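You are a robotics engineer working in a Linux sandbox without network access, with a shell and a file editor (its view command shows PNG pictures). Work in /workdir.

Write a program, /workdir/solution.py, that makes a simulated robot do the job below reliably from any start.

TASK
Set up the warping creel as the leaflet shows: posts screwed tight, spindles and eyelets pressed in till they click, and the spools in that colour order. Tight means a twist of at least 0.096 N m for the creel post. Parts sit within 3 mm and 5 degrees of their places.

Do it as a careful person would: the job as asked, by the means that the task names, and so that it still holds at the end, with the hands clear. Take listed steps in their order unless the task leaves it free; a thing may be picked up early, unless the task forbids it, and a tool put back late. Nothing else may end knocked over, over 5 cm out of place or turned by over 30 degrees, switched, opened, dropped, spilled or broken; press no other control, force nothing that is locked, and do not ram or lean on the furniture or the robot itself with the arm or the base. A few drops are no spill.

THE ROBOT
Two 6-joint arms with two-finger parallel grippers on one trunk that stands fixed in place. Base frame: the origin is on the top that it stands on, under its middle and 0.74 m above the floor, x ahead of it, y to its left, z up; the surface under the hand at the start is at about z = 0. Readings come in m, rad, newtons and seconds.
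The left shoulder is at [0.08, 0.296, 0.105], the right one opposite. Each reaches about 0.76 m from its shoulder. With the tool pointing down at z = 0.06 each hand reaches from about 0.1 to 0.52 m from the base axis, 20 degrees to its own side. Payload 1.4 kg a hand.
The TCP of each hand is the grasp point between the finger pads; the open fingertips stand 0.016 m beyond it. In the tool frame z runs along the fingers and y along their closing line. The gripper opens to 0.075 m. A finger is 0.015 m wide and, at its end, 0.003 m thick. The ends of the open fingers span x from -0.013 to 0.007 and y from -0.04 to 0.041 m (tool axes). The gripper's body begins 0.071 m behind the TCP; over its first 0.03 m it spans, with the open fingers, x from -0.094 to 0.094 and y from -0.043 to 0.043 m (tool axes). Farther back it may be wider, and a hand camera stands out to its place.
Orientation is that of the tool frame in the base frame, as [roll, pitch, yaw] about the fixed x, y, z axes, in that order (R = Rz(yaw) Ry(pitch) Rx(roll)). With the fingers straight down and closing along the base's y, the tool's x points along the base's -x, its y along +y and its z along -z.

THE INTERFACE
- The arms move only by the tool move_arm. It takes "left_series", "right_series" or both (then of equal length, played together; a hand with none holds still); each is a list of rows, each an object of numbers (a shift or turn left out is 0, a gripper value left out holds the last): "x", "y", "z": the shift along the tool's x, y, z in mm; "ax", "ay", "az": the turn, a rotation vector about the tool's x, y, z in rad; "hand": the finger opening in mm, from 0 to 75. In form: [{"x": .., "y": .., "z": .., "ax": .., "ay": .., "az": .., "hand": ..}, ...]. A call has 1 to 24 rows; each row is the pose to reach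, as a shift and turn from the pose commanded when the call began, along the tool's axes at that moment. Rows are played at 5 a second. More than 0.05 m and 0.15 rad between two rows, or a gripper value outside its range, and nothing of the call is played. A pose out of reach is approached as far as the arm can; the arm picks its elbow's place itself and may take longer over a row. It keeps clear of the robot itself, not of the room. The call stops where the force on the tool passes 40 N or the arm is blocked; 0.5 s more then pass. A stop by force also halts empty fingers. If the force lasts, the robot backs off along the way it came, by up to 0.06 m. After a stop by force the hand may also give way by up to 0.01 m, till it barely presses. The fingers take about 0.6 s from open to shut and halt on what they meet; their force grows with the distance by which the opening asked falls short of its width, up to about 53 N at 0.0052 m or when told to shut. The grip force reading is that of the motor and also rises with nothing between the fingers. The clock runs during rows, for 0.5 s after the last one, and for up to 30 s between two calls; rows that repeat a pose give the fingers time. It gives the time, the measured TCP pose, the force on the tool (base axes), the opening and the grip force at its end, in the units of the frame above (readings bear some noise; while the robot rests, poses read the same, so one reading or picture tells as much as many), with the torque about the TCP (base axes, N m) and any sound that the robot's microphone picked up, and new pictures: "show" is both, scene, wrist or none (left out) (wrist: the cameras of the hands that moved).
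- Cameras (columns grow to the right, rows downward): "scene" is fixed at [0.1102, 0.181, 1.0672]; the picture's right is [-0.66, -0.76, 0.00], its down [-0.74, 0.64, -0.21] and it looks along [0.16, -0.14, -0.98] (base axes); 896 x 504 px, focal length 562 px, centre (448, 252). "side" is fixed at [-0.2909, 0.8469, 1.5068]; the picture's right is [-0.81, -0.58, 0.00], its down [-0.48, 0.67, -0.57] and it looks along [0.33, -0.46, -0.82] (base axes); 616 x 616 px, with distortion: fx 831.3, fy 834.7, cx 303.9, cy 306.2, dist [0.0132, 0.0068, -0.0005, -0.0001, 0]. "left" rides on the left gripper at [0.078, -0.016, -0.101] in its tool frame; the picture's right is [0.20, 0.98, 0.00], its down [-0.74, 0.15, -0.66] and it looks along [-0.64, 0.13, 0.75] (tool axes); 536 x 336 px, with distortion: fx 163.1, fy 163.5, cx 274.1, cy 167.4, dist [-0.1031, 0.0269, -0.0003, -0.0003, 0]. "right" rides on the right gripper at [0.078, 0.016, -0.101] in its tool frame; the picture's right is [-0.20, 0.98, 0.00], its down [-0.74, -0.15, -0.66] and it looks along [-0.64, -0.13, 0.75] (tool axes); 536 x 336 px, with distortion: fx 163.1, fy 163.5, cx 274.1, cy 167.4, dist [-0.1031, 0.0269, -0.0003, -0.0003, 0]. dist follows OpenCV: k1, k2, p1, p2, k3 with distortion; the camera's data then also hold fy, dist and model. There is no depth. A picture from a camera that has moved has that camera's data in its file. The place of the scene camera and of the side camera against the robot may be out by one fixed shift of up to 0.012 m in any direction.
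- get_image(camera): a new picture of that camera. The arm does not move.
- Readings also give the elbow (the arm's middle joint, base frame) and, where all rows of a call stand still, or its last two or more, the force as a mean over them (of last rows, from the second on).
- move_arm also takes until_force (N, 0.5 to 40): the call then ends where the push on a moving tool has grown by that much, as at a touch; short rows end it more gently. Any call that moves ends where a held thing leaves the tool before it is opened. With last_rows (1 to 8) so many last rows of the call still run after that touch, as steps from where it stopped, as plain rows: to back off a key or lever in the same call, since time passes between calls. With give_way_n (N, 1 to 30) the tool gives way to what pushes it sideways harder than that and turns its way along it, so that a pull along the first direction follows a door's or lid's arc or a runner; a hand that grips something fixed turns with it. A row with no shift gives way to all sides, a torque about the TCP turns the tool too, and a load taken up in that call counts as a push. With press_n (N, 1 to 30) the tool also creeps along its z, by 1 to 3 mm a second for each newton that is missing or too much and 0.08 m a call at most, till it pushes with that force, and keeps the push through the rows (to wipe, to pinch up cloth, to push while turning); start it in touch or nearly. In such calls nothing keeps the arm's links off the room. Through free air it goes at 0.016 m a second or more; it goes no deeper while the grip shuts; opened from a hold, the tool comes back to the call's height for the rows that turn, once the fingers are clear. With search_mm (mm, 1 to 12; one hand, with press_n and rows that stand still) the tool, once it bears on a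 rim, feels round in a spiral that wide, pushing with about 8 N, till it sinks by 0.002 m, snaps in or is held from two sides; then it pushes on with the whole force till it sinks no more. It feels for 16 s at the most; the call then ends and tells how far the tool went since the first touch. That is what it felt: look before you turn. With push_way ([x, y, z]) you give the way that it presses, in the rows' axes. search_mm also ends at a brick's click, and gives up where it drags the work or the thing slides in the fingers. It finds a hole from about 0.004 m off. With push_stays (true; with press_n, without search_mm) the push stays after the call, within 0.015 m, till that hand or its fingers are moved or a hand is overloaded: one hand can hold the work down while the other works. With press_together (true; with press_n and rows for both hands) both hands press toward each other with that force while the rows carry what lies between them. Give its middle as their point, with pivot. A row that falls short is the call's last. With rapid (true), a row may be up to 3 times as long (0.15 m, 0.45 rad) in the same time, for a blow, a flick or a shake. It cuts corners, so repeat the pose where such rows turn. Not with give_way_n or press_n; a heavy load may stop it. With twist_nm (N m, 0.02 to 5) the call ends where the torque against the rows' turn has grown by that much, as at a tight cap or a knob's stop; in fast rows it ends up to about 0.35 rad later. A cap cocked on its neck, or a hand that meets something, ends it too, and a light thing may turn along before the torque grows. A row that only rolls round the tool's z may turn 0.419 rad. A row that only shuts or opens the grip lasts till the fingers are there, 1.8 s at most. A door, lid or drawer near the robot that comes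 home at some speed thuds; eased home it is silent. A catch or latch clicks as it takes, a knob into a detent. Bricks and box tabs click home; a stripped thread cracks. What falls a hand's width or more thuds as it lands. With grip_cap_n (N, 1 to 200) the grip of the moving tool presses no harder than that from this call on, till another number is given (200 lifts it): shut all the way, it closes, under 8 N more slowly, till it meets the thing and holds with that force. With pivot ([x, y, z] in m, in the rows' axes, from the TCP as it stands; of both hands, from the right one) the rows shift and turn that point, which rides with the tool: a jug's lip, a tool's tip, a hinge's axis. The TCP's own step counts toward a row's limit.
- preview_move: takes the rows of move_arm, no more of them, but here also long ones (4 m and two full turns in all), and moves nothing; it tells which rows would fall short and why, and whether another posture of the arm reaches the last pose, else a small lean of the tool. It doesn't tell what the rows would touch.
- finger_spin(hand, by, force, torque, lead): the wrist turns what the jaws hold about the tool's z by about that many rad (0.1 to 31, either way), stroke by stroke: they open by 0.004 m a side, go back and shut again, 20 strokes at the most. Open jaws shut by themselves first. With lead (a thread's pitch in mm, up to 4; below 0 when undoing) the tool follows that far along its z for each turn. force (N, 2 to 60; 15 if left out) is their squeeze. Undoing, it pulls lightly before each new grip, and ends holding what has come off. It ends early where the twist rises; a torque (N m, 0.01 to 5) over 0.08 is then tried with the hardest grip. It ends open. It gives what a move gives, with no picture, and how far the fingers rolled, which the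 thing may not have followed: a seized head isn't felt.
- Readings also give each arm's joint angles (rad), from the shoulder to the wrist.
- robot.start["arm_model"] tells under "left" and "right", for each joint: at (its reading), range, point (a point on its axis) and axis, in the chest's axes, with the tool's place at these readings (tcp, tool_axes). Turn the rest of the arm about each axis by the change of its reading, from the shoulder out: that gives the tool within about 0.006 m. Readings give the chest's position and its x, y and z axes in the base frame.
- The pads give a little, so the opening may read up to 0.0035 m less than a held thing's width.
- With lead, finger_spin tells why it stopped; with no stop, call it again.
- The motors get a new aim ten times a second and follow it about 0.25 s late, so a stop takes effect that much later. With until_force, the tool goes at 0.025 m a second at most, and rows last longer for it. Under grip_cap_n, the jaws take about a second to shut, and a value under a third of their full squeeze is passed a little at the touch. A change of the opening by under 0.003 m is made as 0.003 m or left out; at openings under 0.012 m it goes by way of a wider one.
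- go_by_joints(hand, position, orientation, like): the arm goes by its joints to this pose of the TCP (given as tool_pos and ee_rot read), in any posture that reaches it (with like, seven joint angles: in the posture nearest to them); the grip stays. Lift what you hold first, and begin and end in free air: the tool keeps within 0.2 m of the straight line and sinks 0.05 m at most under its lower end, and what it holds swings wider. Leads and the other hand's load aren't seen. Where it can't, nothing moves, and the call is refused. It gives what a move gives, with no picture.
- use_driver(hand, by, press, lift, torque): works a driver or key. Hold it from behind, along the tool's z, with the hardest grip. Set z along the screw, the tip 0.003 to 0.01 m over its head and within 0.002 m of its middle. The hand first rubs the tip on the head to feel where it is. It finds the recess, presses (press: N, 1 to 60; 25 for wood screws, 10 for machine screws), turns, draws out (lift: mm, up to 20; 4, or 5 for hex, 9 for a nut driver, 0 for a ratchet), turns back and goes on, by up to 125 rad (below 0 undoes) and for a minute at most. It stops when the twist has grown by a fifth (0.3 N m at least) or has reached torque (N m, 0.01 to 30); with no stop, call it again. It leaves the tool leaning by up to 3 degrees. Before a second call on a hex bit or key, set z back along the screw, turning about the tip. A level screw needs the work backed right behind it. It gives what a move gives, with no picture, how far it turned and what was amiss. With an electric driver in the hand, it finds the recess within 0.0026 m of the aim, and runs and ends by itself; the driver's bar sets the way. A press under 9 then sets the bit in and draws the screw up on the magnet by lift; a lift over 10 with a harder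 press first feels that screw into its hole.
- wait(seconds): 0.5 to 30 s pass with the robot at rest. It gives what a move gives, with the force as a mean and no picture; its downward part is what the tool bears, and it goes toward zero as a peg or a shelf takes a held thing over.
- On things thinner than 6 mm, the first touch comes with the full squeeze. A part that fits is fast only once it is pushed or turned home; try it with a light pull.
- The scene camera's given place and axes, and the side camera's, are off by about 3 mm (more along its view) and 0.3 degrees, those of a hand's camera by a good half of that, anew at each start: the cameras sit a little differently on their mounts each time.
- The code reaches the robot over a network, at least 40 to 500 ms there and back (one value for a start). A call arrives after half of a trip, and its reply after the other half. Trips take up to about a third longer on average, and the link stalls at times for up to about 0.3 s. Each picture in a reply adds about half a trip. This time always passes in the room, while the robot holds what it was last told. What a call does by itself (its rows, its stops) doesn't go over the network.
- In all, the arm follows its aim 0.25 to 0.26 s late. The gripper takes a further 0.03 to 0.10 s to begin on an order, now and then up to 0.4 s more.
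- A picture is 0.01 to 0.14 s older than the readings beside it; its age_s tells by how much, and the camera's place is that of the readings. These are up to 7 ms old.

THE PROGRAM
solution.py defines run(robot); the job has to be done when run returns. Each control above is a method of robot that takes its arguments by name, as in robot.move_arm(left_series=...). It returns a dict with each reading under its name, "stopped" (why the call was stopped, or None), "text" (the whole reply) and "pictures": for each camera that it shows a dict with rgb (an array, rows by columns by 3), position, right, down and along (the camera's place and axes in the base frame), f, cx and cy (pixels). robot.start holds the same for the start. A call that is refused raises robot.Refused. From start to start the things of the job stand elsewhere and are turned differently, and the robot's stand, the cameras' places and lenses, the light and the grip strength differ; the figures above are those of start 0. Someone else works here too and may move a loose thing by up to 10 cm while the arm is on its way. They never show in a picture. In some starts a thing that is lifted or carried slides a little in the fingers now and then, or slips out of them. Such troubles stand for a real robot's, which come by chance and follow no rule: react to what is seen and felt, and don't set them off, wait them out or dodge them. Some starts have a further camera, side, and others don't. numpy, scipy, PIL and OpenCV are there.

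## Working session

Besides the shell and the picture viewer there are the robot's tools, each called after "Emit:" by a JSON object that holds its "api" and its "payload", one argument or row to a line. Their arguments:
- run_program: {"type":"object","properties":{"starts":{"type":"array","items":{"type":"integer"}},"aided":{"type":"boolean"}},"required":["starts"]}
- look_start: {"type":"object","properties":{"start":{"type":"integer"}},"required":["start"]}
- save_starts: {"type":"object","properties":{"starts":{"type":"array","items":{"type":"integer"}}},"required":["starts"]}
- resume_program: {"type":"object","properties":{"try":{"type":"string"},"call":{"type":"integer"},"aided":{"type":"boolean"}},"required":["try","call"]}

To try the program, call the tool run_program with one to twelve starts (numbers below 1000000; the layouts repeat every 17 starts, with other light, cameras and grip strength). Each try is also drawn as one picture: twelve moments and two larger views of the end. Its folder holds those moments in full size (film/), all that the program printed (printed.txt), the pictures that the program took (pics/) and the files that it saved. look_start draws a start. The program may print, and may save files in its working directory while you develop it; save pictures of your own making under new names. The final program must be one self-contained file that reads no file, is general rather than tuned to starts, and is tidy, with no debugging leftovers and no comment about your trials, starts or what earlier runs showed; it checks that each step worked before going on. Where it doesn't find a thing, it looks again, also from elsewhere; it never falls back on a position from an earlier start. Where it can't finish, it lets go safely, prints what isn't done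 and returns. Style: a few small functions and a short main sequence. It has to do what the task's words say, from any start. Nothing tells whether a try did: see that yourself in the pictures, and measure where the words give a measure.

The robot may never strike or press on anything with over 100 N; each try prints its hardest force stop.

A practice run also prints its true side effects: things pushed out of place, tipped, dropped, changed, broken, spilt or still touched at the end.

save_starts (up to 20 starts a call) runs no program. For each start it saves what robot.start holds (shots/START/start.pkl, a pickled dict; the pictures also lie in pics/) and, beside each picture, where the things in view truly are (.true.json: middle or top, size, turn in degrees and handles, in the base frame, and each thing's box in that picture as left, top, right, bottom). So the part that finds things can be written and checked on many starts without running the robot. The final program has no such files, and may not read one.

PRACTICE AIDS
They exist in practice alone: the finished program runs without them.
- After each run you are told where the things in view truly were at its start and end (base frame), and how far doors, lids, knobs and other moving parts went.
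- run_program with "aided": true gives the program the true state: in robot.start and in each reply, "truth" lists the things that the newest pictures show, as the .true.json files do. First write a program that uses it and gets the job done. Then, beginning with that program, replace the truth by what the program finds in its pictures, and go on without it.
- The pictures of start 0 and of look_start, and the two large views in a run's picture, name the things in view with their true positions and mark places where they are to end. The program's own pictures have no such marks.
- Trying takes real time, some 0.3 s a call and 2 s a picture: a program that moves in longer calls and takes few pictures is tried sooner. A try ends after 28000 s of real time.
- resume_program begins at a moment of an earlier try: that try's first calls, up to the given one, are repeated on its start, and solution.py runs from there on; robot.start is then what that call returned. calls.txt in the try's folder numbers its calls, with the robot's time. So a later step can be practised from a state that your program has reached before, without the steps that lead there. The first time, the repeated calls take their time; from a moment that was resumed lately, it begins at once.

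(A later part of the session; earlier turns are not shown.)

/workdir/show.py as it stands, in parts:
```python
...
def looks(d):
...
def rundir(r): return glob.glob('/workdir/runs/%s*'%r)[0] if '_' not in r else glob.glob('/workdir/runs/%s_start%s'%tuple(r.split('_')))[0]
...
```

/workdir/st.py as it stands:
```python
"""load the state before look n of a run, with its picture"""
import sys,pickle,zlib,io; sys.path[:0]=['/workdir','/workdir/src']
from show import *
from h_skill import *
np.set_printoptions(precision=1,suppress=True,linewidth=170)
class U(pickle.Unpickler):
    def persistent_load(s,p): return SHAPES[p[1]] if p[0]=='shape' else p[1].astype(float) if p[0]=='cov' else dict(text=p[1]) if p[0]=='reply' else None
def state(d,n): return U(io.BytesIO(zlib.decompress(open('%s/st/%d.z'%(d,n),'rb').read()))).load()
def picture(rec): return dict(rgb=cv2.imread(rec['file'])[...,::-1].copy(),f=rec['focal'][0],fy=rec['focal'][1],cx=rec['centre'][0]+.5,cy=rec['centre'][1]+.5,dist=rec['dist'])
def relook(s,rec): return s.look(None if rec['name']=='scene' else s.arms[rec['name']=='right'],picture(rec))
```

```bash
cd /workdir; export OMP_NUM_THREADS=1; python show.py 034_82 705 >/dev/null; python show.py 036_86 769-771 781-786 797-804 852-860 932-936 -z 178,-20,20 -w 45 -k 4 -c 4 | cut -c1-20; python - <<'EOF'
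from st import *
for r in looks(rundir('036_86')):
    if 768<r['n']<940 and r['truth']:
        print(r['n'],[(t['name'][:11],np.round(np.array(t['centre'])*1000).tolist(),t.get('tilt'),t.get('turn',t.get('yaw'))) for t in r['truth'] if t['name'] in('guide eyelet','spool board') and t['centre'][2]<.1])
EOF
```

```text
769 right True bas:2
771 right True bas:1
781 right True bas:2
783 right True bas:1
797 right True bas:2
799 right True bas:1
852 right True bas:2
854 right True bas:1
932 right True bas:3
934 right True bas:1
769 [('guide eyele', [176.0, -11.0, 20.0], 77, -35.0), ('spool board', [287.0, -110.0, 13.0], 0, -90.0)]
771 [('guide eyele', [176.0, -11.0, 20.0], 77, -35.0), ('spool board', [287.0, -110.0, 13.0], 0, -90.0)]
773 [('guide eyele', [176.0, -11.0, 20.0], 77, -35.0), ('spool board', [287.0, -110.0, 13.0], 0, -90.0)]
775 [('guide eyele', [176.0, -11.0, 20.0], 77, -35.0), ('spool board', [287.0, -110.0, 13.0], 0, -90.0)]
777 [('guide eyele', [176.0, -11.0, 20.0], 77, -35.0), ('spool board', [287.0, -110.0, 13.0], 0, -90.0)]
779 [('guide eyele', [176.0, -11.0, 20.0], 77, -35.0), ('spool board', [287.0, -110.0, 13.0], 0, -90.0)]
781 [('guide eyele', [176.0, -11.0, 20.0], 77, -35.0), ('spool board', [287.0, -110.0, 13.0], 0, -90.0)]
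783 [('guide eyele', [176.0, -11.0, 20.0], 77, -35.0), ('spool board', [287.0, -110.0, 13.0], 0, -90.0)]
787 [('guide eyele', [176.0, -11.0, 20.0], 77, -35.0), ('spool board', [287.0, -110.0, 13.0], 0, -90.0)]
790 [('guide eyele', [176.0, -11.0, 20.0], 77, -35.0), ('spool board', [287.0, -110.0, 13.0], 0, -90.0)]
793 [('guide eyele', [176.0, -11.0, 20.0], 79, -44.0), ('spool board', [287.0, -110.0, 13.0], 0, -90.0)]
797 [('guide eyele', [176.0, -11.0, 20.0], 80, -48.0), ('spool board', [287.0, -110.0, 13.0], 0, -90.0)]
799 [('guide eyele', [176.0, -11.0, 20.0], 80, -48.0), ('spool board', [287.0, -110.0, 13.0], 0, -90.0)]
805 [('guide eyele', [176.0, -11.0, 20.0], 80, -48.0), ('spool board', [287.0, -110.0, 13.0], 0, -90.0)]
808 [('guide eyele', [177.0, -13.0, 20.0], 79, -49.0), ('spool board', [288.0, -112.0, 13.0], 0, -90.0)]
811 [('guide eyele', [178.0, -20.0, 20.0], 84, -72.0), ('spool board', [291.0, -117.0, 13.0], 0, -89.0)]
820 [('guide eyele', [179.0, -21.0, 20.0], 84, -76.0), ('spool board', [292.0, -118.0, 13.0], 0, -89.0)]
822 [('guide eyele', [179.0, -21.0, 20.0], 84, -76.0), ('spool board', [292.0, -118.0, 13.0], 0, -89.0)]
824 [('guide eyele', [179.0, -21.0, 20.0], 84, -76.0), ('spool board', [292.0, -118.0, 13.0], 0, -89.0)]
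827 [('guide eyele', [179.0, -21.0, 20.0], 84, -76.0), ('spool board', [292.0, -118.0, 13.0], 0, -89.0)]
830 [('guide eyele', [179.0, -21.0, 20.0], 84, -76.0), ('spool board', [292.0, -118.0, 13.0], 0, -89.0)]
836 [('guide eyele', [179.0, -21.0, 20.0], 84, -76.0), ('spool board', [292.0, -118.0, 13.0], 0, -89.0)]
838 [('guide eyele', [179.0, -21.0, 20.0], 84, -76.0), ('spool board', [292.0, -118.0, 13.0], 0, -89.0)]
842 [('guide eyele', [179.0, -21.0, 20.0], 84, -76.0), ('spool board', [292.0, -118.0, 13.0], 0, -89.0)]
845 [('guide eyele', [179.0, -21.0, 20.0], 82, -75.0), ('spool board', [292.0, -118.0, 13.0], 0, -89.0)]
848 [('guide eyele', [180.0, -21.0, 20.0], 80, -86.0), ('spool board', [292.0, -118.0, 13.0], 0, -89.0)]
852 [('guide eyele', [180.0, -21.0, 20.0], 81, -91.0), ('spool board', [292.0, -118.0, 13.0], 0, -89.0)]
854 [('guide eyele', [180.0, -21.0, 20.0], 81, -91.0), ('spool board', [292.0, -118.0, 13.0], 0, -89.0)]
861 [('guide eyele', [180.0, -21.0, 20.0], 81, -91.0), ('spool board', [292.0, -118.0, 13.0], 0, -89.0)]
864 [('guide eyele', [180.0, -21.0, 20.0], 82, -93.0), ('spool board', [292.0, -118.0, 13.0], 0, -89.0)]
867 [('guide eyele', [182.0, -22.0, 20.0], 82, -78.0), ('spool board', [292.0, -119.0, 13.0], 0, -89.0)]
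876 [('guide eyele', [182.0, -22.0, 20.0], 84, -82.0), ('spool board', [292.0, -119.0, 13.0], 0, -89.0)]
878 [('guide eyele', [182.0, -22.0, 20.0], 84, -82.0), ('spool board', [292.0, -119.0, 13.0], 0, -89.0)]
881 [('guide eyele', [182.0, -22.0, 20.0], 84, -82.0), ('spool board', [292.0, -119.0, 13.0], 0, -89.0)]
884 [('guide eyele', [182.0, -22.0, 20.0], 84, -82.0), ('spool board', [292.0, -119.0, 13.0], 0, -89.0)]
887 [('guide eyele', [182.0, -22.0, 20.0], 84, -82.0), ('spool board', [292.0, -119.0, 13.0], 0, -89.0)]
891 [('guide eyele', [182.0, -22.0, 20.0], 84, -82.0), ('spool board', [292.0, -119.0, 13.0], 0, -89.0)]
893 [('guide eyele', [182.0, -22.0, 20.0], 84, -82.0), ('spool board', [292.0, -119.0, 13.0], 0, -89.0)]
899 [('guide eyele', [182.0, -22.0, 20.0], 84, -82.0), ('spool board', [292.0, -119.0, 13.0], 0, -89.0)]
902 [('guide eyele', [182.0, -22.0, 20.0], 84, -82.0), ('spool board', [292.0, -119.0, 13.0], 0, -89.0)]
905 [('guide eyele', [182.0, -23.0, 20.0], 81, -75.0), ('spool board', [292.0, -119.0, 13.0], 0, -89.0)]
913 [('guide eyele', [181.0, -23.0, 20.0], 82, -77.0), ('spool board', [292.0, -119.0, 13.0], 0, -89.0)]
915 [('guide eyele', [181.0, -23.0, 20.0], 82, -77.0), ('spool board', [292.0, -119.0, 13.0], 0, -89.0)]
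920 [('guide eyele', [181.0, -23.0, 20.0], 82, -77.0), ('spool board', [292.0, -119.0, 13.0], 0, -89.0)]
923 [('guide eyele', [181.0, -23.0, 20.0], 82, -77.0), ('spool board', [292.0, -119.0, 13.0], 0, -89.0)]
926 [('guide eyele', [181.0, -29.0, 20.0], 83, -73.0), ('spool board', [294.0, -124.0, 13.0], 0, -88.0)]
932 [('guide eyele', [180.0, -28.0, 20.0], 84, -53.0), ('spool board', [294.0, -124.0, 13.0], 0, -88.0)]
934 [('guide eyele', [180.0, -28.0, 20.0], 84, -53.0), ('spool board', [294.0, -124.0, 13.0], 0, -88.0)]
937 [('guide eyele', [180.0, -28.0, 20.0], 84, -53.0), ('spool board', [294.0, -124.0, 13.0], 0, -88.0)]
```

```bash
cd /workdir; ls; wc -l src/*.py
```

```text
__pycache__
aid.py
arm0.py
b1.py
b2.py
b3.py
b4.py
b4.sh
b5.py
bench_eye.py
bench_rail.py
build.py
built_029.py
cam.py
cmp.py
d1.py
d10.py
d11.py
d12.py
d13.py
d2.py
d3.py
d4.py
d5.py
d6.py
d7.py
d8.py
d9.py
data
dev.py
devrun.py
dims.py
ds.py
e1.py
e2.py
e3.py
e4.py
e5.py
e6.py
e7.py
ed.py
gv.py
kin.py
lab.py
last.sh
lc.sh
lg.sh
mont.py
mv.py
old_g_skill.txt
ov.py
p1.py
p2.py
p3.py
p4.py
p5.py
p6.py
pics
runs
shots
show.py
solution.py
src
src_019
src_027
src_029
src_034
src_036
st.py
start0
stub.py
study.py
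study2.py
study3.py
study4.py
study5.py
t1.py
t10.py
t11.py
t12.py
t13.py
t14.py
t15.py
t16.py
t17.py
t18.py
t19.py
t2.py
t20.py
t21.py
t22.py
t23.py
t3.py
t4.py
t5.py
t6.py
t7.py
t8.py
t9.py
tr.py
v
vis.py
   111 src/a_geo.py
   223 src/b_shape.py
   259 src/c2_find.py
   344 src/c_track.py
   197 src/d_arm.py
   180 src/e_plan.py
   219 src/f_grasp.py
   322 src/g_look.py
   493 src/h_skill.py
    16 src/i_main.py
  2364 total
```

```bash
cd /workdir; cat src/d_arm.py src/e_plan.py
```

```text
from c2_find import *

# ---------------------------------------------------------------- the arms

MASSES = ((1, (0, 0, 0.13), 1.2), (2, (0.12, 0, 0.055), 1.0), (3, (0.06, 0, 0.05), 0.47), (4, (0, 0, 0), 0.4),
          (5, (0.06, 0, -0.013), 0.5))
FRICTION = np.array([0.25, 0.55, 0.55, 0.42, 0.38, 0.4]) * DEG
# How far each joint trails its aim by friction and for a N m of weight, and how well that is known beforehand.
LAG = np.c_[FRICTION, np.array([0, 0, -0.05, 0.1, -0.5, 0]) * DEG]
LAG_DOUBT = np.c_[0.2 * FRICTION, np.array([0.01, 0.03, 0.04, 0.3, 0.8, 0.8]) * DEG]
STIFFNESS, RUN_UP = np.array([80, 80, 80, 10, 10, 10]), 1.2 * DEG
# An arm's unknowns: shift and turn of its foot, and for each joint its offset, its give for a N m and its play.
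ARM_MEAN = np.r_[spread(5, 0, -1, 0, -0.3, 0), np.array([0, 0, 0, 0.5, 0, 0, 0, .05, .06, .8, 1.2, 1, .2, .05, 0, 0, 0, 0]) * DEG]
ARM_DOUBT = np.r_[spread(12, 8, 5, .5, .6, .6), np.array([.8, .8, .8, 2.5, 1.6, 1.6, 0, .05, .06, .4, .6, .6, .1, .05, .05, .1, .1, .1]) * DEG]
HAND_DOUBT = spread(0.6, 0.6, 0.6, 0.17, 0.17, 0.17)


def joint_moments(frames, point, force):
    """Moment about each joint of a force at a point."""
    return np.stack([(np.cross(point - m[..., :3, 3], force) * (m[..., :3, :3] @ axis)).sum(-1)
                     for m, axis in zip(frames, AXES)], -1)


def weight_moments(frames):
    return sum(joint_moments(frames, frames[i][..., :3, :3] @ centre + frames[i][..., :3, 3], -9.81 * mass * Z)
               * (np.arange(6) <= i) for i, centre, mass in MASSES)


def between(a, b, step, turn):
    """Poses on the straight way from a to b, no more than a step and a turn apart."""
    move = twist(inv(a) @ b)
    n = int(max(norm(move[:3]) / step, norm(move[3:]) / turn)) + 1
    share = np.arange(1, n + 1)[:, None] / n
    return a @ pose(share * move[:3], share * move[3:])


def picture_pose(picture):
    return frame(picture['position'], picture['right'], picture['along'])


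class Arm(Node):
    """An arm: where its tool truly is for a posture as read, and the moves that take it to a posture."""

    def __init__(self, world, robot, side):
        super().__init__(world, np.eye(4), ARM_DOUBT)
        self.robot, self.side, self.error, self.held, self.clicks = robot, side, ARM_MEAN.copy(), None, 0
        self.hand, self.plinth = Node(world, np.eye(4), HAND_DOUBT, self), Node(world, np.eye(4), kind='foot')
        self.aim, self.adrift, self.shunned = self.reading(robot.start), False, []
        self.lag, self.lag_cov = LAG.copy(), np.square(LAG_DOUBT)[:, None] * np.eye(2)
        self.q, self.slack, self.way = inverse(self.aim, side), np.zeros(6), np.zeros(6)
        self.camera = Node(world, inv(self.aim) @ picture_pose(robot.start['pictures'][side]),
                           spread(1.5, 1.5, 1.5, 0.2, 0.2, 0.2), self.hand)
        self.read(robot.start)

    @property
    def other(self):
        return next(arm for arm in self.world.arms if arm is not self)

    def reading(self, reply):
        return pose(reply[self.side + '_tool_pos'], Rotation.from_euler('xyz', reply[self.side + '_ee_rot']).as_rotvec())

    def read(self, reply):
        q = inverse(self.reading(reply), self.side)
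        keep = np.exp(-norm(q - self.q) / 0.6)
        self.world.forget(self.hand, keep, HAND_DOUBT * np.sqrt(1 - keep ** 2))
        self.hand.local = pose(*np.split(keep * twist(self.hand.local), 2))
        self.slack = np.clip(self.slack + (q - self.q) / (0.2 * DEG), -1, 1)
        self.q, self.reply, self.opening = q, reply, reply[self.side + '_opening']
        self.strain = np.nan_to_num(inverse(self.aim, self.side) - q)
        self.force = np.array(reply.get(self.side + '_mean force', reply[self.side + '_wrist_force']))
        self.shift(0)

    def foot(self):
        return pose(SHOULDER[self.side] + self.error[:3], self.error[3:6]) @ pose(-SHOULDER[self.side])

    def bend(self, q, load=0):
        """How far the joints truly stand from their readings."""
        offset, give, play = self.error[6:].reshape(3, 6)
        return offset + give * (weight_moments(link_frames(q, self.side)) + load) - play * self.slack

    def frames(self, q, load=0):
        """True frames of the links and the tool at postures q."""
        foot = self.foot()
        return [foot @ m for m in link_frames(q + self.bend(q, load), self.side)]

    def tool(self, q):
        return self.frames(q)[-1] @ self.hand.local

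    def posture(self, tool):
        """Joint readings that truly put the tool at these poses; NaN where out of reach."""
        real = inverse(inv(self.foot()) @ tool @ inv(self.hand.local), self.side)
        return real - self.bend(np.nan_to_num(real) - self.error[6:12])

    def shift(self, step):
        self.error = self.error + step
        self.links = self.frames(self.q, STIFFNESS * (np.clip(self.strain, -1.5 * FRICTION, 1.5 * FRICTION) - self.strain))
        self.local, self.plinth.local = self.links[-1], self.foot() @ pose(SHOULDER[self.side] * [1, 1, 0])

    def sensitivity(self):
        turn, tcp = self.local[:3, :3], self.local[:3, 3]
        axes = [*np.eye(3), *(m[:3, :3] @ axis for m, axis in zip(self.links, AXES))]
        points = [SHOULDER[self.side]] * 3 + [m[:3, 3] for m in self.links]
        turns = np.array([np.r_[np.cross(a, tcp - p) @ turn, a @ turn] for a, p in zip(axes, points)]).T
        joints = turns[:, 3:]
        return np.hstack([np.vstack([turn.T, np.zeros((3, 3))]), turns,
                          joints * weight_moments(self.links), -joints * self.slack])

    def balls(self, q, opening=None):
        """Centres (for each posture) and radii of the balls that fill the hand and the links."""
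        frames = self.frames(q)
        groups = [(frames[-1], hand_balls(self.side, self.opening if opening is None else opening))]
        groups += [(frames[i], balls) for i, balls in LINK_BALLS.items()]
        return (np.concatenate([apply(m, balls[:, :3]) for m, balls in groups], -2),
                np.concatenate([balls[:, 3] for _, balls in groups]))

    def call(self, aims, opening=None, **options):
        """Play up to 24 aims for the tool, as read; tells whether all were played."""
        steps = [twist(inv(self.aim) @ m) * np.repeat([1000, 1], 3) for m in aims]
        grip = {} if opening is None else {'hand': float(np.clip(opening / MM, 0, 75))}
        rows = [dict(zip(('x', 'y', 'z', 'ax', 'ay', 'az'), step.tolist()), **grip) for step in steps]
        reply = self.robot.move_arm(**{self.side + '_series': rows}, **options)
        self.clicks += 'snap' in reply['text'] or 'click' in reply['text']
        whole = not (reply['stopped'] or 'out of reach' in reply['text'] or 'leant' in reply['text'])
        self.aim = aims[-1] if whole else self.reading(reply)
        for arm in self.world.arms:
            arm.adrift |= not whole
            arm.read(reply)
        if self.held and 'left the tool' in reply['text']:
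            raise Snag('the %s slipped out of the fingers' % self.held.kind)
        return whole

    def take_aim(self):
        """After a stop the robot's aim is not known exactly: give it a new one, the pose at which the arm stands."""
        position, orientation, like = (list(self.reply[self.side + name]) for name in ('_tool_pos', '_ee_rot', '_joint angles'))
        try:
            reply = self.robot.go_by_joints(hand=self.side, position=position, orientation=orientation, like=like)
        except self.robot.Refused:
            return
        self.aim, self.adrift = self.reading(self.reply), bool(reply['stopped'])
        self.read(reply)

    def burdens(self, q):
        return np.c_[self.way, weight_moments(link_frames(q, self.side))]

    def learn(self, moved):
        """Note how far the joints that have just moved freely trail their aims."""
        burdens = self.burdens(self.q)
        reach = np.einsum('jab,jb->ja', self.lag_cov, burdens) * (np.abs(moved) > 2 * DEG)[:, None]
        gain = reach / ((reach * burdens).sum(1) + (0.4 * DEG) ** 2)[:, None]
        self.lag = self.lag + gain * (self.strain - (self.lag * burdens).sum(1))[:, None]
        self.lag_cov = self.lag_cov - gain[:, :, None] * reach[:, None]

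    def play(self, postures, opening=None, rest=1, **options):
        """Go through postures, aiming beyond each by what friction, weight and play hold back."""
        aims = []
        for before, q in zip([self.q, *postures], postures):
            self.way = np.clip(self.way + (q - before) / (0.12 * DEG), -1, 1)
            beyond = (self.lag * self.burdens(q)).sum(1) + self.error[18:] * (self.way - self.slack)
            aims.append(forward(np.clip(q + beyond, LOW + 0.003, HIGH - 0.003), self.side))
        return self.steer(aims + aims[-1:] * rest, opening, **options)

    def steer(self, aims, opening=None, **options):
        """Play any number of aims, with rows put between those that lie too far apart."""
        if self.adrift:
            self.take_aim()
        rows = []
        for before, aim in zip([self.aim, *aims], aims):
            rows += list(between(before, aim, 0.045, 0.14))
        return all(self.call(rows[i:i + 24], opening, **options) for i in range(0, len(rows), 24))

    def move(self, tool, step=12 * MM):
        """Take the tool straight to a true pose; tells whether it could."""
        postures = self.line(tool, step)
        return bool((joint_room(postures) > 0).all()) and self.play(postures)

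    def creep(self, tool):
        """Take the tool to a true pose by a slow run-up from above, long enough for every joint to come unstuck."""
        goal, above = self.posture(np.array([tool, pose(8 * MM * Z) @ tool]))
        raising = np.sign(joint_moments(link_frames(goal, self.side), tool[:3, 3], Z) + 1e-3)
        start = np.where(np.abs(above - goal) > RUN_UP, above, goal + RUN_UP * raising).clip(LOW + 0.01, HIGH - 0.01)
        return min(joint_room(goal), joint_room(start)) > 0 and self.play(
            [*self.sweep(self.q, start, 12 * MM), *np.linspace(start, goal, 5)])

    def grip(self, opening, force=200):
        return self.call([self.aim] * (6 if opening == 0 else 3), opening, grip_cap_n=force)

    def sweep(self, a, b, step=35 * MM):
        """Postures from a to b, close enough together to be rows."""
        fine = np.linspace(a, b, 41)
        m = forward(fine, self.side)
        turn = Rotation.from_matrix(np.swapaxes(m[:-1, :3, :3], 1, 2) @ m[1:, :3, :3]).magnitude()
        cost = np.r_[0, np.cumsum(np.maximum(norm(np.diff(m[:, :3, 3], axis=0), axis=1) / step, turn / 0.115) + 1e-9)]
        return a + (b - a) * np.interp(np.linspace(0, cost[-1], int(cost[-1]) + 2)[1:], cost, np.linspace(0, 1, 41))[:, None]

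    def line(self, tool, step=12 * MM):
        """Postures that take the tool straight to a true pose."""
        return self.posture(between(self.hand.pose, tool, step, 0.1))
from d_arm import *

# ---------------------------------------------------------------- keeping clear

DOWN = np.diag([-1.0, 1, -1, 1])
TRANSIT, HEAP = 25 * MM, 0.07
WEIGHTS = np.array([1, 1, 1, 0.5, 0.5, 0.25])


def ball_gap(a, a_radii, b, b_radii):
    square = (a * a).sum(-1)[..., None] + (b * b).sum(-1)[..., None, :] - 2 * a @ np.swapaxes(b, -1, -2)
    return (np.sqrt(np.maximum(square, 0)) - a_radii[:, None] - b_radii).min((-1, -2))


def solid_gap(things, centres, radii, limit=0.06):
    """For each set of balls the least gap to the things and the table, up to a limit."""
    gaps = np.minimum(centres[..., 2] - radii, limit)
    reach = np.array([centres.reshape(-1, 3).min(0), centres.reshape(-1, 3).max(0)]) + np.outer([-1, 1], [radii.max() + limit] * 3)
    for thing in things:
        m, (lo, hi) = thing.pose, thing.shape.bounds
        if (np.abs(apply(m, (lo + hi) / 2) - reach.mean(0)) > (np.abs(m[:3, :3]) @ (hi - lo) + reach[1] - reach[0]) / 2).any():
            continue
        local = apply(inv(m), centres)
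        near = np.maximum(lo - local, local - hi).max(-1) - radii < gaps
        gaps[near] = np.minimum(gaps[near], thing.shape.distance(local[near]) - np.broadcast_to(radii, near.shape)[near])
    return gaps.min(-1)


def heap_gap(world, centres, radii):
    """For each set of balls the least gap to the clutter on the table, taken as heaps with steep sides."""
    height = centres[..., 2]
    return (np.maximum(height - HEAP, (height + 2 * on_map(world.clutter, centres)) / np.sqrt(5)) - radii).min(-1)


def clearance(arm, q, opening=None, ignore=(), load=None, alone=False):
    """Least gap of the arm to anything, at postures q; load is a shape and its pose in the hand."""
    frames, world = arm.frames(q), arm.world
    things = [thing for thing in world.things if thing not in ignore and thing is not arm.held]
    hand = hand_balls(arm.side, arm.opening if opening is None else opening)
    hand[2 * len(FINGER):, 3] += 4 * MM
    outer = hand[:, 2] > -0.125
    if load:
        balls = load[0].balls
        hand, outer = np.vstack([hand, np.c_[apply(load[1], balls[:, :3]), balls[:, 3]]]), np.r_[outer, [True] * len(balls)]
    centres, radii = apply(frames[-1], hand[:, :3]), hand[:, 3]
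    links = np.concatenate([apply(frames[i], balls[:, :3]) for i, balls in LINK_BALLS.items()], -2)
    link_radii = np.concatenate([balls[:, 3] for balls in LINK_BALLS.values()])
    outer &= (np.arange(len(hand)) % 3 == 0) | (radii > 0.015)
    gaps = [solid_gap(things, centres, radii), heap_gap(world, centres, radii),
            solid_gap([thing for thing in things if thing.kind != 'foot'], links, link_radii + 10 * MM),
            ball_gap(centres[:, outer], radii[outer], links[:, :10], link_radii[:10])]
    if not alone:
        gaps.append(ball_gap(np.concatenate([centres[:, outer], links], 1), np.r_[radii[outer], link_radii] + 20 * MM,
                             *(part[::2] for part in arm.other.balls(arm.other.q))))
    return np.min(gaps, 0)


def load_of(arm):
    return arm.held and (arm.held.shape, inv(arm.hand.pose) @ arm.held.pose)


def room(q):
    """Angle left to a joint's limit, a stretched elbow or a wrist near the shoulder's axis; negative beyond them."""
    wrist = (LINKS[1, 0] + LINKS[2, 2] * np.sin(q[..., 1]) + norm(LINKS[3]) * np.sin(q[..., 1] + q[..., 2] + 1.3306)
             + LINKS[4, 0] * np.cos(q[..., 1:4].sum(-1)))
    return np.fmin(joint_room(q), np.minimum(3 * (wrist - 0.035), q[..., 2] + 1.17))


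def usable(q):
    return room(q) > 0.015


def detours(arm, start, goal):
    """Postures that a way from start to goal might pass through."""
    rng, tools = np.random.default_rng(0), []
    for m in (arm.tool(start), arm.tool(goal)):
        inward = unit((SHOULDER[arm.side] - m[:3, 3]) * [1, 1, 0])
        tools += [pose(Z * up + back * inward) @ m for up in (0.04, 0.08, 0.14, 0.2) for back in (0, 0.05)]
        tools += [m @ pose(step) for step in (-0.05 * X, 0.09 * X, -0.05 * Z, -0.09 * Z)]
    return np.vstack([np.clip(arm.posture(np.array(tools)), LOW + 0.05, HIGH - 0.05),
                      [q - up * np.array([0, 1, 0.3, 0, 0, 0]) for q in (start, goal, (start + goal) / 2) for up in (0.15, 0.3, 0.5)],
                      start + rng.uniform(-0.2, 1.2, (60, 6)) * (goal - start) + rng.normal([0, -0.3, -0.2, 0, 0, 0], 0.25, (60, 6))])


def route(arm, goal, margin, slope):
    """Corners of a way through free air to a posture, or None; the gap kept grows by slope from both ends."""
    load, ends = load_of(arm), np.array([arm.q, goal])
    gaps, places = clearance(arm, ends, load=load), forward(ends, arm.side)

    def free(a, b):
        q = np.linspace(a, b, 3 * len(arm.sweep(a, b)) + 4)
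        m = forward(q, arm.side)[:, None]
        away = norm((m - places)[..., :3, 3], axis=-1) + 0.03 * norm((m - places)[..., :3, :3], axis=(-1, -2))
        wanted = np.minimum((gaps - 4 * MM + slope * away).min(1), margin)
        return (usable(q) | (away.min(1) < 0.05)).all() and all(
            (clearance(arm, q[k::3], load=load) >= wanted[k::3]).all() for k in (1, 2, 0))

    if free(*ends):
        return [goal]
    vias = detours(arm, *ends)
    vias = vias[usable(vias)]
    points = np.vstack([ends, vias[clearance(arm, vias, load=load) > 0.6 * margin]])
    length = norm((points[:, None] - points) * WEIGHTS, axis=-1) ** 1.3 + 0.1
    checked = np.eye(len(points), dtype=bool)
    for _ in range(150):
        way, before = [1], dijkstra(length, indices=0, return_predecessors=True)[1]
        while way[0] > 0:
            way.insert(0, before[way[0]])
        if way[0] < 0:
            break
        for a, b in zip(way, way[1:]):
            if not (checked[a, b] or free(points[a], points[b])):
                length[a, b] = length[b, a] = 0
                break
            checked[a, b] = checked[b, a] = True
        else:
            return list(points[way[1:]])
    return None


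def travel(arm, goal):
    """Go through free air to a posture; tells whether the arm got there."""
    if joint_room(goal) <= 0:
        return False
    for margin, slope, step in ((TRANSIT, 0.2, 35 * MM), (0.5 * TRANSIT, 0.06, 18 * MM)):
        corners = route(arm, goal, margin, slope)
        if corners:
            rows = [q for a, b in zip([arm.q] + corners, corners) for q in (*arm.sweep(a, b, step), b)]
            last_leg = goal - [arm.q, *corners][-2]
            if not arm.play(rows):
                return False
            arm.learn(last_leg)
            return True
    return False


def set_opening(arm, opening):
    """Give the empty hand an opening, at a place that has room for it; tells whether it could."""
    if abs(opening - arm.opening) < 2 * MM:
        return True
    places = np.vstack([arm.q, detours(arm, arm.q, arm.q)])
    gaps = np.min([clearance(arm, np.nan_to_num(places), each) for each in np.linspace(arm.opening, opening, 5)], 0)
    return (gaps[0] > 8 * MM or any(travel(arm, q) for q in places[usable(places) & (gaps > 15 * MM)][:3])) and arm.grip(opening, 30)


def effort(arm, q):
    return norm((q - arm.q) * WEIGHTS, axis=-1)


def aloft(arm, q):
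    """Which postures keep the arm well clear of what is known, and above small things that aren't."""
    centres, radii = arm.balls(q)
    return (clearance(arm, q, load=load_of(arm)) > TRANSIT) & ((centres[..., 2] - radii).min(1) > 0.045)


def hidden(arm, points, eyes):
    """For each eye the share of the points that things or the other arm hide from it."""
    (centres, radii), count = arm.other.balls(arm.other.q), 0
    for point in points:
        rays = unit(eyes - point)
        along = np.maximum(rays @ (centres - point).T, 0)
        behind_arm = np.square(centres - point).sum(1) - along ** 2 < (radii + 0.06 * along + 2 * MM) ** 2
        count = count + (behind_arm.any(1) | (arm.world.cast(point, rays)[0] < norm(eyes - point, axis=1)))
    return count / len(points)


def viewpoints(arm, points, distances, others, sideways=False):
    """Free postures, the best first, from which the hand's camera sees points, and from another side than other eyes."""
    rng, n, target = arm.world.rng, 9000 if sideways else 1500, points[0]
    lean, away = rng.uniform(0.5, 1.55, n) if sideways else 0.7 * np.sqrt(rng.uniform(0, 1, n)), rng.uniform(*distances, n)
    eye = pose(target, heading(rng.uniform(0, 2 * np.pi, n)) * lean[:, None]) @ about_z(rng.uniform(0, 2 * np.pi, n)) @ pose(Z * away[:, None])
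    aside = rng.normal([-0.4, 0, 0], [0.06, 0.3 if sideways else 0.1, 0], (n, 3))
    q = arm.posture(eye @ DOWN @ pose((0, 0, 0), aside) @ inv(arm.camera.local))
    good = np.flatnonzero(room(q) > 0.08)[:n // 12]
    good = good[[free for i in range(0, len(good), 100) for free in aloft(arm, q[good[i:i + 100]])]]
    rays = eye[good, :3, 2]
    cost = 0.2 * effort(arm, q[good]) + 4 * hidden(arm, points, eye[good, :3, 3]) + 8 * away[good] + (1 - rays[:, 2]) * (not sideways)
    for other in others:
        cost += 3 * np.maximum((0.95 if sideways else 0.45) - norm(np.cross(rays, unit(other - target)), axis=1), 0)
    return q[good[np.argsort(cost)]]
```

```bash
cd /workdir; cat src/f_grasp.py src/i_main.py
```

```text
from e_plan import *

# ---------------------------------------------------------------- choosing a grasp

PAD, HOVER, LIFT = -3 * MM, 12 * MM, 25 * MM
Grip = namedtuple('Grip', 'spots reaches width spare force entry release tilt endwise', defaults=[False])
# For each kind of thing: the spots (x, z) at which to hold it, how far beyond the TCP these may lie, its width, the spare
# opening, the squeeze, its heights over home as it enters its seat and as it is let go, and its tilt when put down.
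GRIPS = {'post': Grip([(0, z) for z in (0.12, 0.135, 0.1, 0.08)], (0.006, 0.0105), 0.02, 0.022, 50, 0.011, 0.004, 90 * DEG),
         'spindle': Grip([(0, z) for z in (0.035, 0.02, 0.05, 0.07)], (0.008, 0.0115), 0.012, 0.016, 50, 0.017, 0.003, 95.3 * DEG),
         'eyelet': Grip([(0, 0.0065), (0, 0.0085)], (0.007, 0.009, 0.011), 0.019, 0.012, 45, 0.014, 0.005, 90 * DEG),
         'rail': Grip([(x, 0.011) for x in (0, 0.03, -0.03, 0.06, -0.06, 0.09, -0.09, 0.115, -0.115, 0.135, -0.135)],
                      (0.008,), 0.03, 0.014, 55, 0.012, 0.003, 0),
         **dict.fromkeys(COLOURS, Grip([(0, z) for z in (0.05, 0.06, 0.035)], (0.006,), 0.046, 0.014, 25, 0.088, 0.002, 0))}
# Grips that serve only to get a thing out of a tight place.
MAKESHIFTS = {'spindle': [GRIPS['spindle']._replace(spots=[(0, 0.012)]),
                          GRIPS['spindle']._replace(spots=[(0, 0.0025)], width=0.028, spare=0.012)],
              'eyelet': [GRIPS['eyelet']._replace(spots=[(0, -0.008), (0, -0.011)], width=0.012, spare=0.014),
                         GRIPS['eyelet']._replace(spots=[(0, -0.001)], width=0.026, endwise=True)]}
# The hold is the tool in the frame of the thing, once that frame is turned by the turn.
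Grasp = namedtuple('Grasp', 'merit arm grip hold opening turn')


def grasp_pose(spot, lean, reach, endwise=False):
    """The tool in the frame of a thing that it holds."""
    return pose((spot[0], 0, spot[1]), X * np.pi / 2 * endwise) @ pose((0, 0, 0), Y * lean) @ DOWN @ pose((-PAD, 0, -reach))


def fits_hand(thing, holds):
    return thing.shape.distance(apply(holds, PALM[:, :3])).min(-1) > 0.016


def ease(arm, tools, shut, opening, rise, ignore, least):
    """How well each tool pose, with the fingers shut and open, and the way up from it suit the arm; -inf where it won't do."""
    merit = np.full(tools.shape[:-2], -np.inf)
    good = (np.abs(tools[..., 2, 1]) < 0.4) & (tools[..., 2, 2] < (0.1 if least > 0 else 0.35))
    good[good] = joint_room(inverse(inv(arm.foot()) @ tools[good], arm.side)) > -0.1
    if not good.any():
        return merit
    q = arm.posture(pose(Z * np.array([0, 0, 3 * MM, rise / 2, rise])[:, None, None]) @ tools[good])
    spare, gaps = room(q).min(0), np.zeros(q.shape[:2])
    fine = spare > 0.015
    for k in range(5):
        for part in np.array_split(np.flatnonzero(fine), fine.sum() // 200 + 1) if fine.any() else []:
            gaps[k, part] = clearance(arm, q[k, part], shut if k == 1 else opening, ignore, alone=True)
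        fine &= gaps[k] > least
    value = (np.interp(np.minimum(gaps[1] + 3 * MM, gaps[2:].min(0)) / MM, [-5, 5, 15], [-5, 5.5, 6.5]) + np.interp(spare, [0, 0.08, 0.16], [-4.5, 0.8, 1.5])
             - 3 * np.abs(tools[good][:, 2, 1]) - tools[good][:, 2, 2])
    value -= sum(4 * (norm(q[0] - shunned, axis=1) < 0.35) for shunned in arm.shunned)
    merit[good] = np.where(fine, value, -np.inf)
    return merit


def rate(arm, thing, grip, places, holds, spare=0.7, rise=LIFT, step=10, least=0.5 * MM):
    """For each place of a thing and each hold, the merit of the best turn of the thing, and that turn."""
    turns = about_z(np.arange(0, 360, step if thing.shape.rods else 180) * DEG)
    if thing.shape.boxes:
        turns = np.vstack([turns @ pose((0, 0, 0), X * roll * DEG) for roll in (0, 3, -3, 6, -6)])
    tools = places[..., None, None, :, :] @ turns @ holds[:, None]
    merit = ease(arm, tools, grip.width, grip.width + spare * grip.spare, rise, [thing], least)
    merit -= 30 * np.abs(turns[:, 2, 1])
    return merit.max(-1), turns[merit.argmax(-1)]


def rate_at_seat(arm, thing, seat, holds, **options):
    grip = GRIPS[thing.kind]
    return rate(arm, thing, grip, seat.at(grip.release), holds, rise=grip.entry + HOVER - grip.release, **options)


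class Reach:
    """The ways in which one arm can take a thing from where it is, with one grip."""

    def __init__(self, arm, thing, grip):
        self.arm, self.thing, self.grip = arm, thing, grip
        holds, cost, reach = map(np.array, zip(*[
            (grasp_pose(spot, lean * DEG, reach, grip.endwise), 0.3 * i + 150 * reach, reach) for i, spot in enumerate(grip.spots)
            for reach in grip.reaches for lean in ([0] if grip.endwise else range(-140, 141, 5))]))
        clear = fits_hand(thing, holds)
        self.holds, self.cost, self.plain = holds[clear], cost[clear], np.flatnonzero(reach[clear] == reach.max())

    @cached_property
    def picks(self):
        """The merit and turn of each hold where the thing is, and the opening; in a tight place that is narrower."""
        best, where = None, self.thing.pose
        for spare, least in ((1, 0.5 * MM), (0.4, 0), (0.3, -MM * np.clip(self.thing.tries, 2, 5))):
            merit, turns = rate(self.arm, self.thing, self.grip, where, self.holds, spare, LIFT, 20 if where[2, 2] > 0.9 else 10, least)
            merit = merit - self.cost - 3 * (1 - spare)
            if best is None or merit.max() > best[0].max():
                best = merit, turns, self.grip.width + spare * self.grip.spare
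            if best[0].max() > 1:
                break
        return best

    def grasp(self, merit, i):
        return Grasp(merit, self.arm, self.grip, self.holds[i], self.picks[2], self.picks[1][i])

    def direct(self, seat):
        """The best grasp that takes the thing to its seat, or None."""
        picks, best = self.picks[0], None
        order = np.argsort(-picks)[:np.isfinite(picks).sum()]
        for batch in np.array_split(order, len(order) // 16 + 1) if len(order) else []:
            if best and best.merit > picks[batch[0]] + 8:
                break
            merit = picks[batch] + rate_at_seat(self.arm, self.thing, seat, self.holds[batch])[0]
            if merit.max() > (best.merit if best else -np.inf):
                best = self.grasp(merit.max(), batch[merit.argmax()])
        return best

    def varied(self, merits):
        """A few of the best holds, no two with the same lean."""
        chosen = []
        for i in np.argsort(-merits)[:np.isfinite(merits).sum()]:
            if (self.holds[chosen, :3, 2] @ self.holds[i, :3, 2] < np.cos(12 * DEG)).all():
                chosen.append(i)
        return np.array(chosen[:8 if self.grip.tilt else 3], int)


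def resting_places(thing, n=400):
    """Poses in which a thing can be put down in the open, on the bare table or in a tray."""
    world, ground, size = thing.world, Ground(thing.world), norm(np.diff(thing.shape.bounds, axis=0))
    height = ground.at(GRID)
    flat = (world.bare & (height == 0)) | (np.abs(height - TRAY_FLOOR) < MM)
    free = cv2.distanceTransform(np.pad(flat, 1).astype(np.uint8), cv2.DIST_L2, 3)[1:-1, 1:-1] * CELL
    spots = GRID[free > min(size / 2 + 0.02, 0.05)]
    spots = spots[np.min([norm(spots - at, axis=1) for at in SHOULDER.values()], 0) < 0.5]
    spots = spots[world.rng.integers(len(spots), size=n)]
    places = np.c_[spots[:, :2], world.rng.uniform(0, 2 * np.pi, n), [GRIPS[thing.kind].tilt] * n, np.ones(n)]
    places[:, :2] -= heading(places[:, 2])[:, :2] * np.sin(places[:, 3:4]) * thing.shape.bounds.mean(0)[2]
    poses, balls = ground.rest(thing.shape, places), thing.shape.balls
    others = [other for other in world.things if other is not thing]
    level = poses[:, 2, 3] - ground.at(spots) < 0.016
    return poses[level & (solid_gap(others, apply(poses, balls[:, :3]) + 0.008 * Z, balls[:, 3]) > 0.006)]


def rate_at_rest(arm, thing, grip, places, holds, **options):
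    return rate(arm, thing, grip, places, holds, step=20 if grip.endwise else 180 if grip.tilt else 40, **options)


def by_way_of_rest(reaches, makeshifts, seat):
    """Grasps that take a thing to a resting place from which it can be taken to its seat, each with that place."""
    thing, grip = reaches[0].thing, reaches[0].grip
    places = resting_places(thing)
    onward = np.full(len(places), -np.inf)
    for reach in reaches:
        puts = np.full(len(reach.cost), -np.inf)
        puts[reach.plain] = rate_at_seat(reach.arm, thing, seat, reach.holds[reach.plain], step=20)[0] - reach.cost[reach.plain]
        holds = reach.varied(puts)
        if len(holds):
            onward = np.maximum(onward, (rate_at_rest(reach.arm, thing, grip, places, reach.holds[holds], spare=1)[0] + puts[holds]).max(1))
    onward -= 2 * norm(places[:, :3, 3] - thing.pose[:3, 3], axis=1)
    options = []
    for batch in np.array_split(np.argsort(-onward), len(places) // 40 + 1):
        for reach in reaches + makeshifts:
            holds = reach.varied(reach.picks[0])
            if len(holds):
                puts = rate_at_rest(reach.arm, thing, reach.grip, places[batch], reach.holds[holds])[0]
                merit = onward[batch, None] + reach.picks[0][holds] + puts - (18 if reach in reaches else 20)
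                i, k = np.unravel_index(merit.argmax(), merit.shape)
                options.append((reach.grasp(merit[i, k], holds[k]), places[batch[i]]))
        if any(np.isfinite(grasp.merit) for grasp, _ in options):
            break
    return options


def plan(thing, seat):
    """A grasp for a thing, and the place at which it is to be put down first, if it can't go straight to its seat."""
    reaches, makeshifts = ([Reach(arm, thing, grip) for arm in thing.world.arms for grip in grips]
                           for grips in ([GRIPS[thing.kind]], MAKESHIFTS.get(thing.kind, [])))
    options = [(grasp, None) for grasp in (reach.direct(seat) for reach in reaches) if grasp]
    if not any(grasp.merit > 10 for grasp, _ in options):
        options += by_way_of_rest(reaches, makeshifts, seat)
    return max((option for option in options if np.isfinite(option[0].merit)), key=lambda option: option[0].merit, default=(None, None))


def stand_off(arm, tool, opening, distance=0.035):
    """The pose near this one from which the open hand has the clearest straight way to it."""
    ways = unit(np.array([Z, -tool[:3, 2], Z - tool[:3, 2], tool[:3, 0], tool[:3, 0] + Z, -tool[:3, 0] + Z, -tool[:3, 0]]))
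    poses = pose(ways[:, None] * np.linspace(0.25, 1, 4)[:, None] * distance) @ tool
    q = arm.posture(poses)
    gaps = np.where(usable(q), clearance(arm, np.nan_to_num(q).reshape(-1, 6), opening).reshape(-1, 4), -1)
    merit = np.minimum(gaps.min(1), 4 * MM) + 0.1 * np.minimum(gaps[:, -1], 10 * MM) - 0.1 * MM * np.arange(len(ways))
    return poses[merit.argmax(), -1] if merit.max() > -0.5 else tool


def stroke(arm, post, hold):
    """The longest run of postures in which the hand turns clockwise with a post."""
    q = arm.posture(post.pose @ about_z(-np.arange(0, 720, 6.5) * DEG) @ hold)
    good = room(q) > 0.03
    if good.any():
        good[good] = clearance(arm, q[good], 0.04, [post], alone=True) > 6 * MM
    return q[max((run[good[run]] for run in np.split(np.arange(len(q)), np.flatnonzero(~good))), key=len)]


def turning_hold(post):
    """The arm and the hold that give the longest strokes with a post."""
    holds = [grasp_pose((0, height), lean * DEG, 0) for lean in (0, -8, -16, -24, 8, 16, 24) for height in (0.125, 0.11, 0.09)]
    return max(((arm, hold) for arm in post.world.arms for hold in holds if fits_hand(post, hold)),
               key=lambda option: min(len(stroke(option[0], post, option[1])), 30) - 15 * abs(option[1][0, 2]))


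def yielding(arm, q, point):
    """How far beyond postures q the joints have to be aimed for each newton that bears down on a point."""
    moments = joint_moments(link_frames(q, arm.side), apply(inv(arm.foot()), point), -Z)
    return moments * (1 / STIFFNESS + np.abs(arm.error[12:18]))


def push_poses(arm, point, n=2500):
    """Tool poses about a point in which the shut fingertips can bear down on it, and what each costs."""
    rng = arm.world.rng
    turns = pose((0, 0, 0), heading(rng.uniform(0, 2 * np.pi, n)) * rng.uniform(0, 1.1, (n, 1))) @ about_z(rng.uniform(0, 2 * np.pi, n)) @ DOWN
    tools = turns @ pose(np.clip(5 * turns[:, 2, :3], -1, 1) * [0.007, 0.003, 0] - [-0.002, 0, 0.016])
    q = arm.posture(pose(point + np.array([0, 0.016])[:, None, None] * Z) @ tools)
    good = (room(q) > 0.03).all(0)
    tools, q = tools[good], q[0, good]
    give = yielding(arm, q, point) if len(q) else q
    cost = np.where(joint_room(q + 25 * give) > 0.02, 35 * norm(give, axis=1) + 0.1 * tools[:, 2, 2], np.inf)
    cost += 0.1 * (joint_room(q + 35 * give) < 0.02) + sum(0.1 * (norm(q - shunned, axis=1) < 0.35) for shunned in arm.shunned)
    best = np.argsort(cost)[:min(np.isfinite(cost).sum(), 40)]
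    return [(cost[i], arm, tools[i]) for i in best if clearance(arm, arm.posture(pose(point + 0.012 * Z) @ tools[i])[None], 0, alone=True) > 7 * MM]
from h_skill import *

# ---------------------------------------------------------------- the job


def run(robot):
    shop, seats = Shop(robot), []
    try:
        seats = seats_of(shop.base, survey(shop))
        for seat in seats:
            mount(shop, seat)
        print('The creel is set up.')
    except (Snag, ValueError, robot.Refused) as snag:
        print('Not finished, as %s. Still to be mounted: %s.' % (snag, ', '.join(s.kind for s in seats if not s.done) or 'all parts'))
    finally:
        clear_hands(shop)
```

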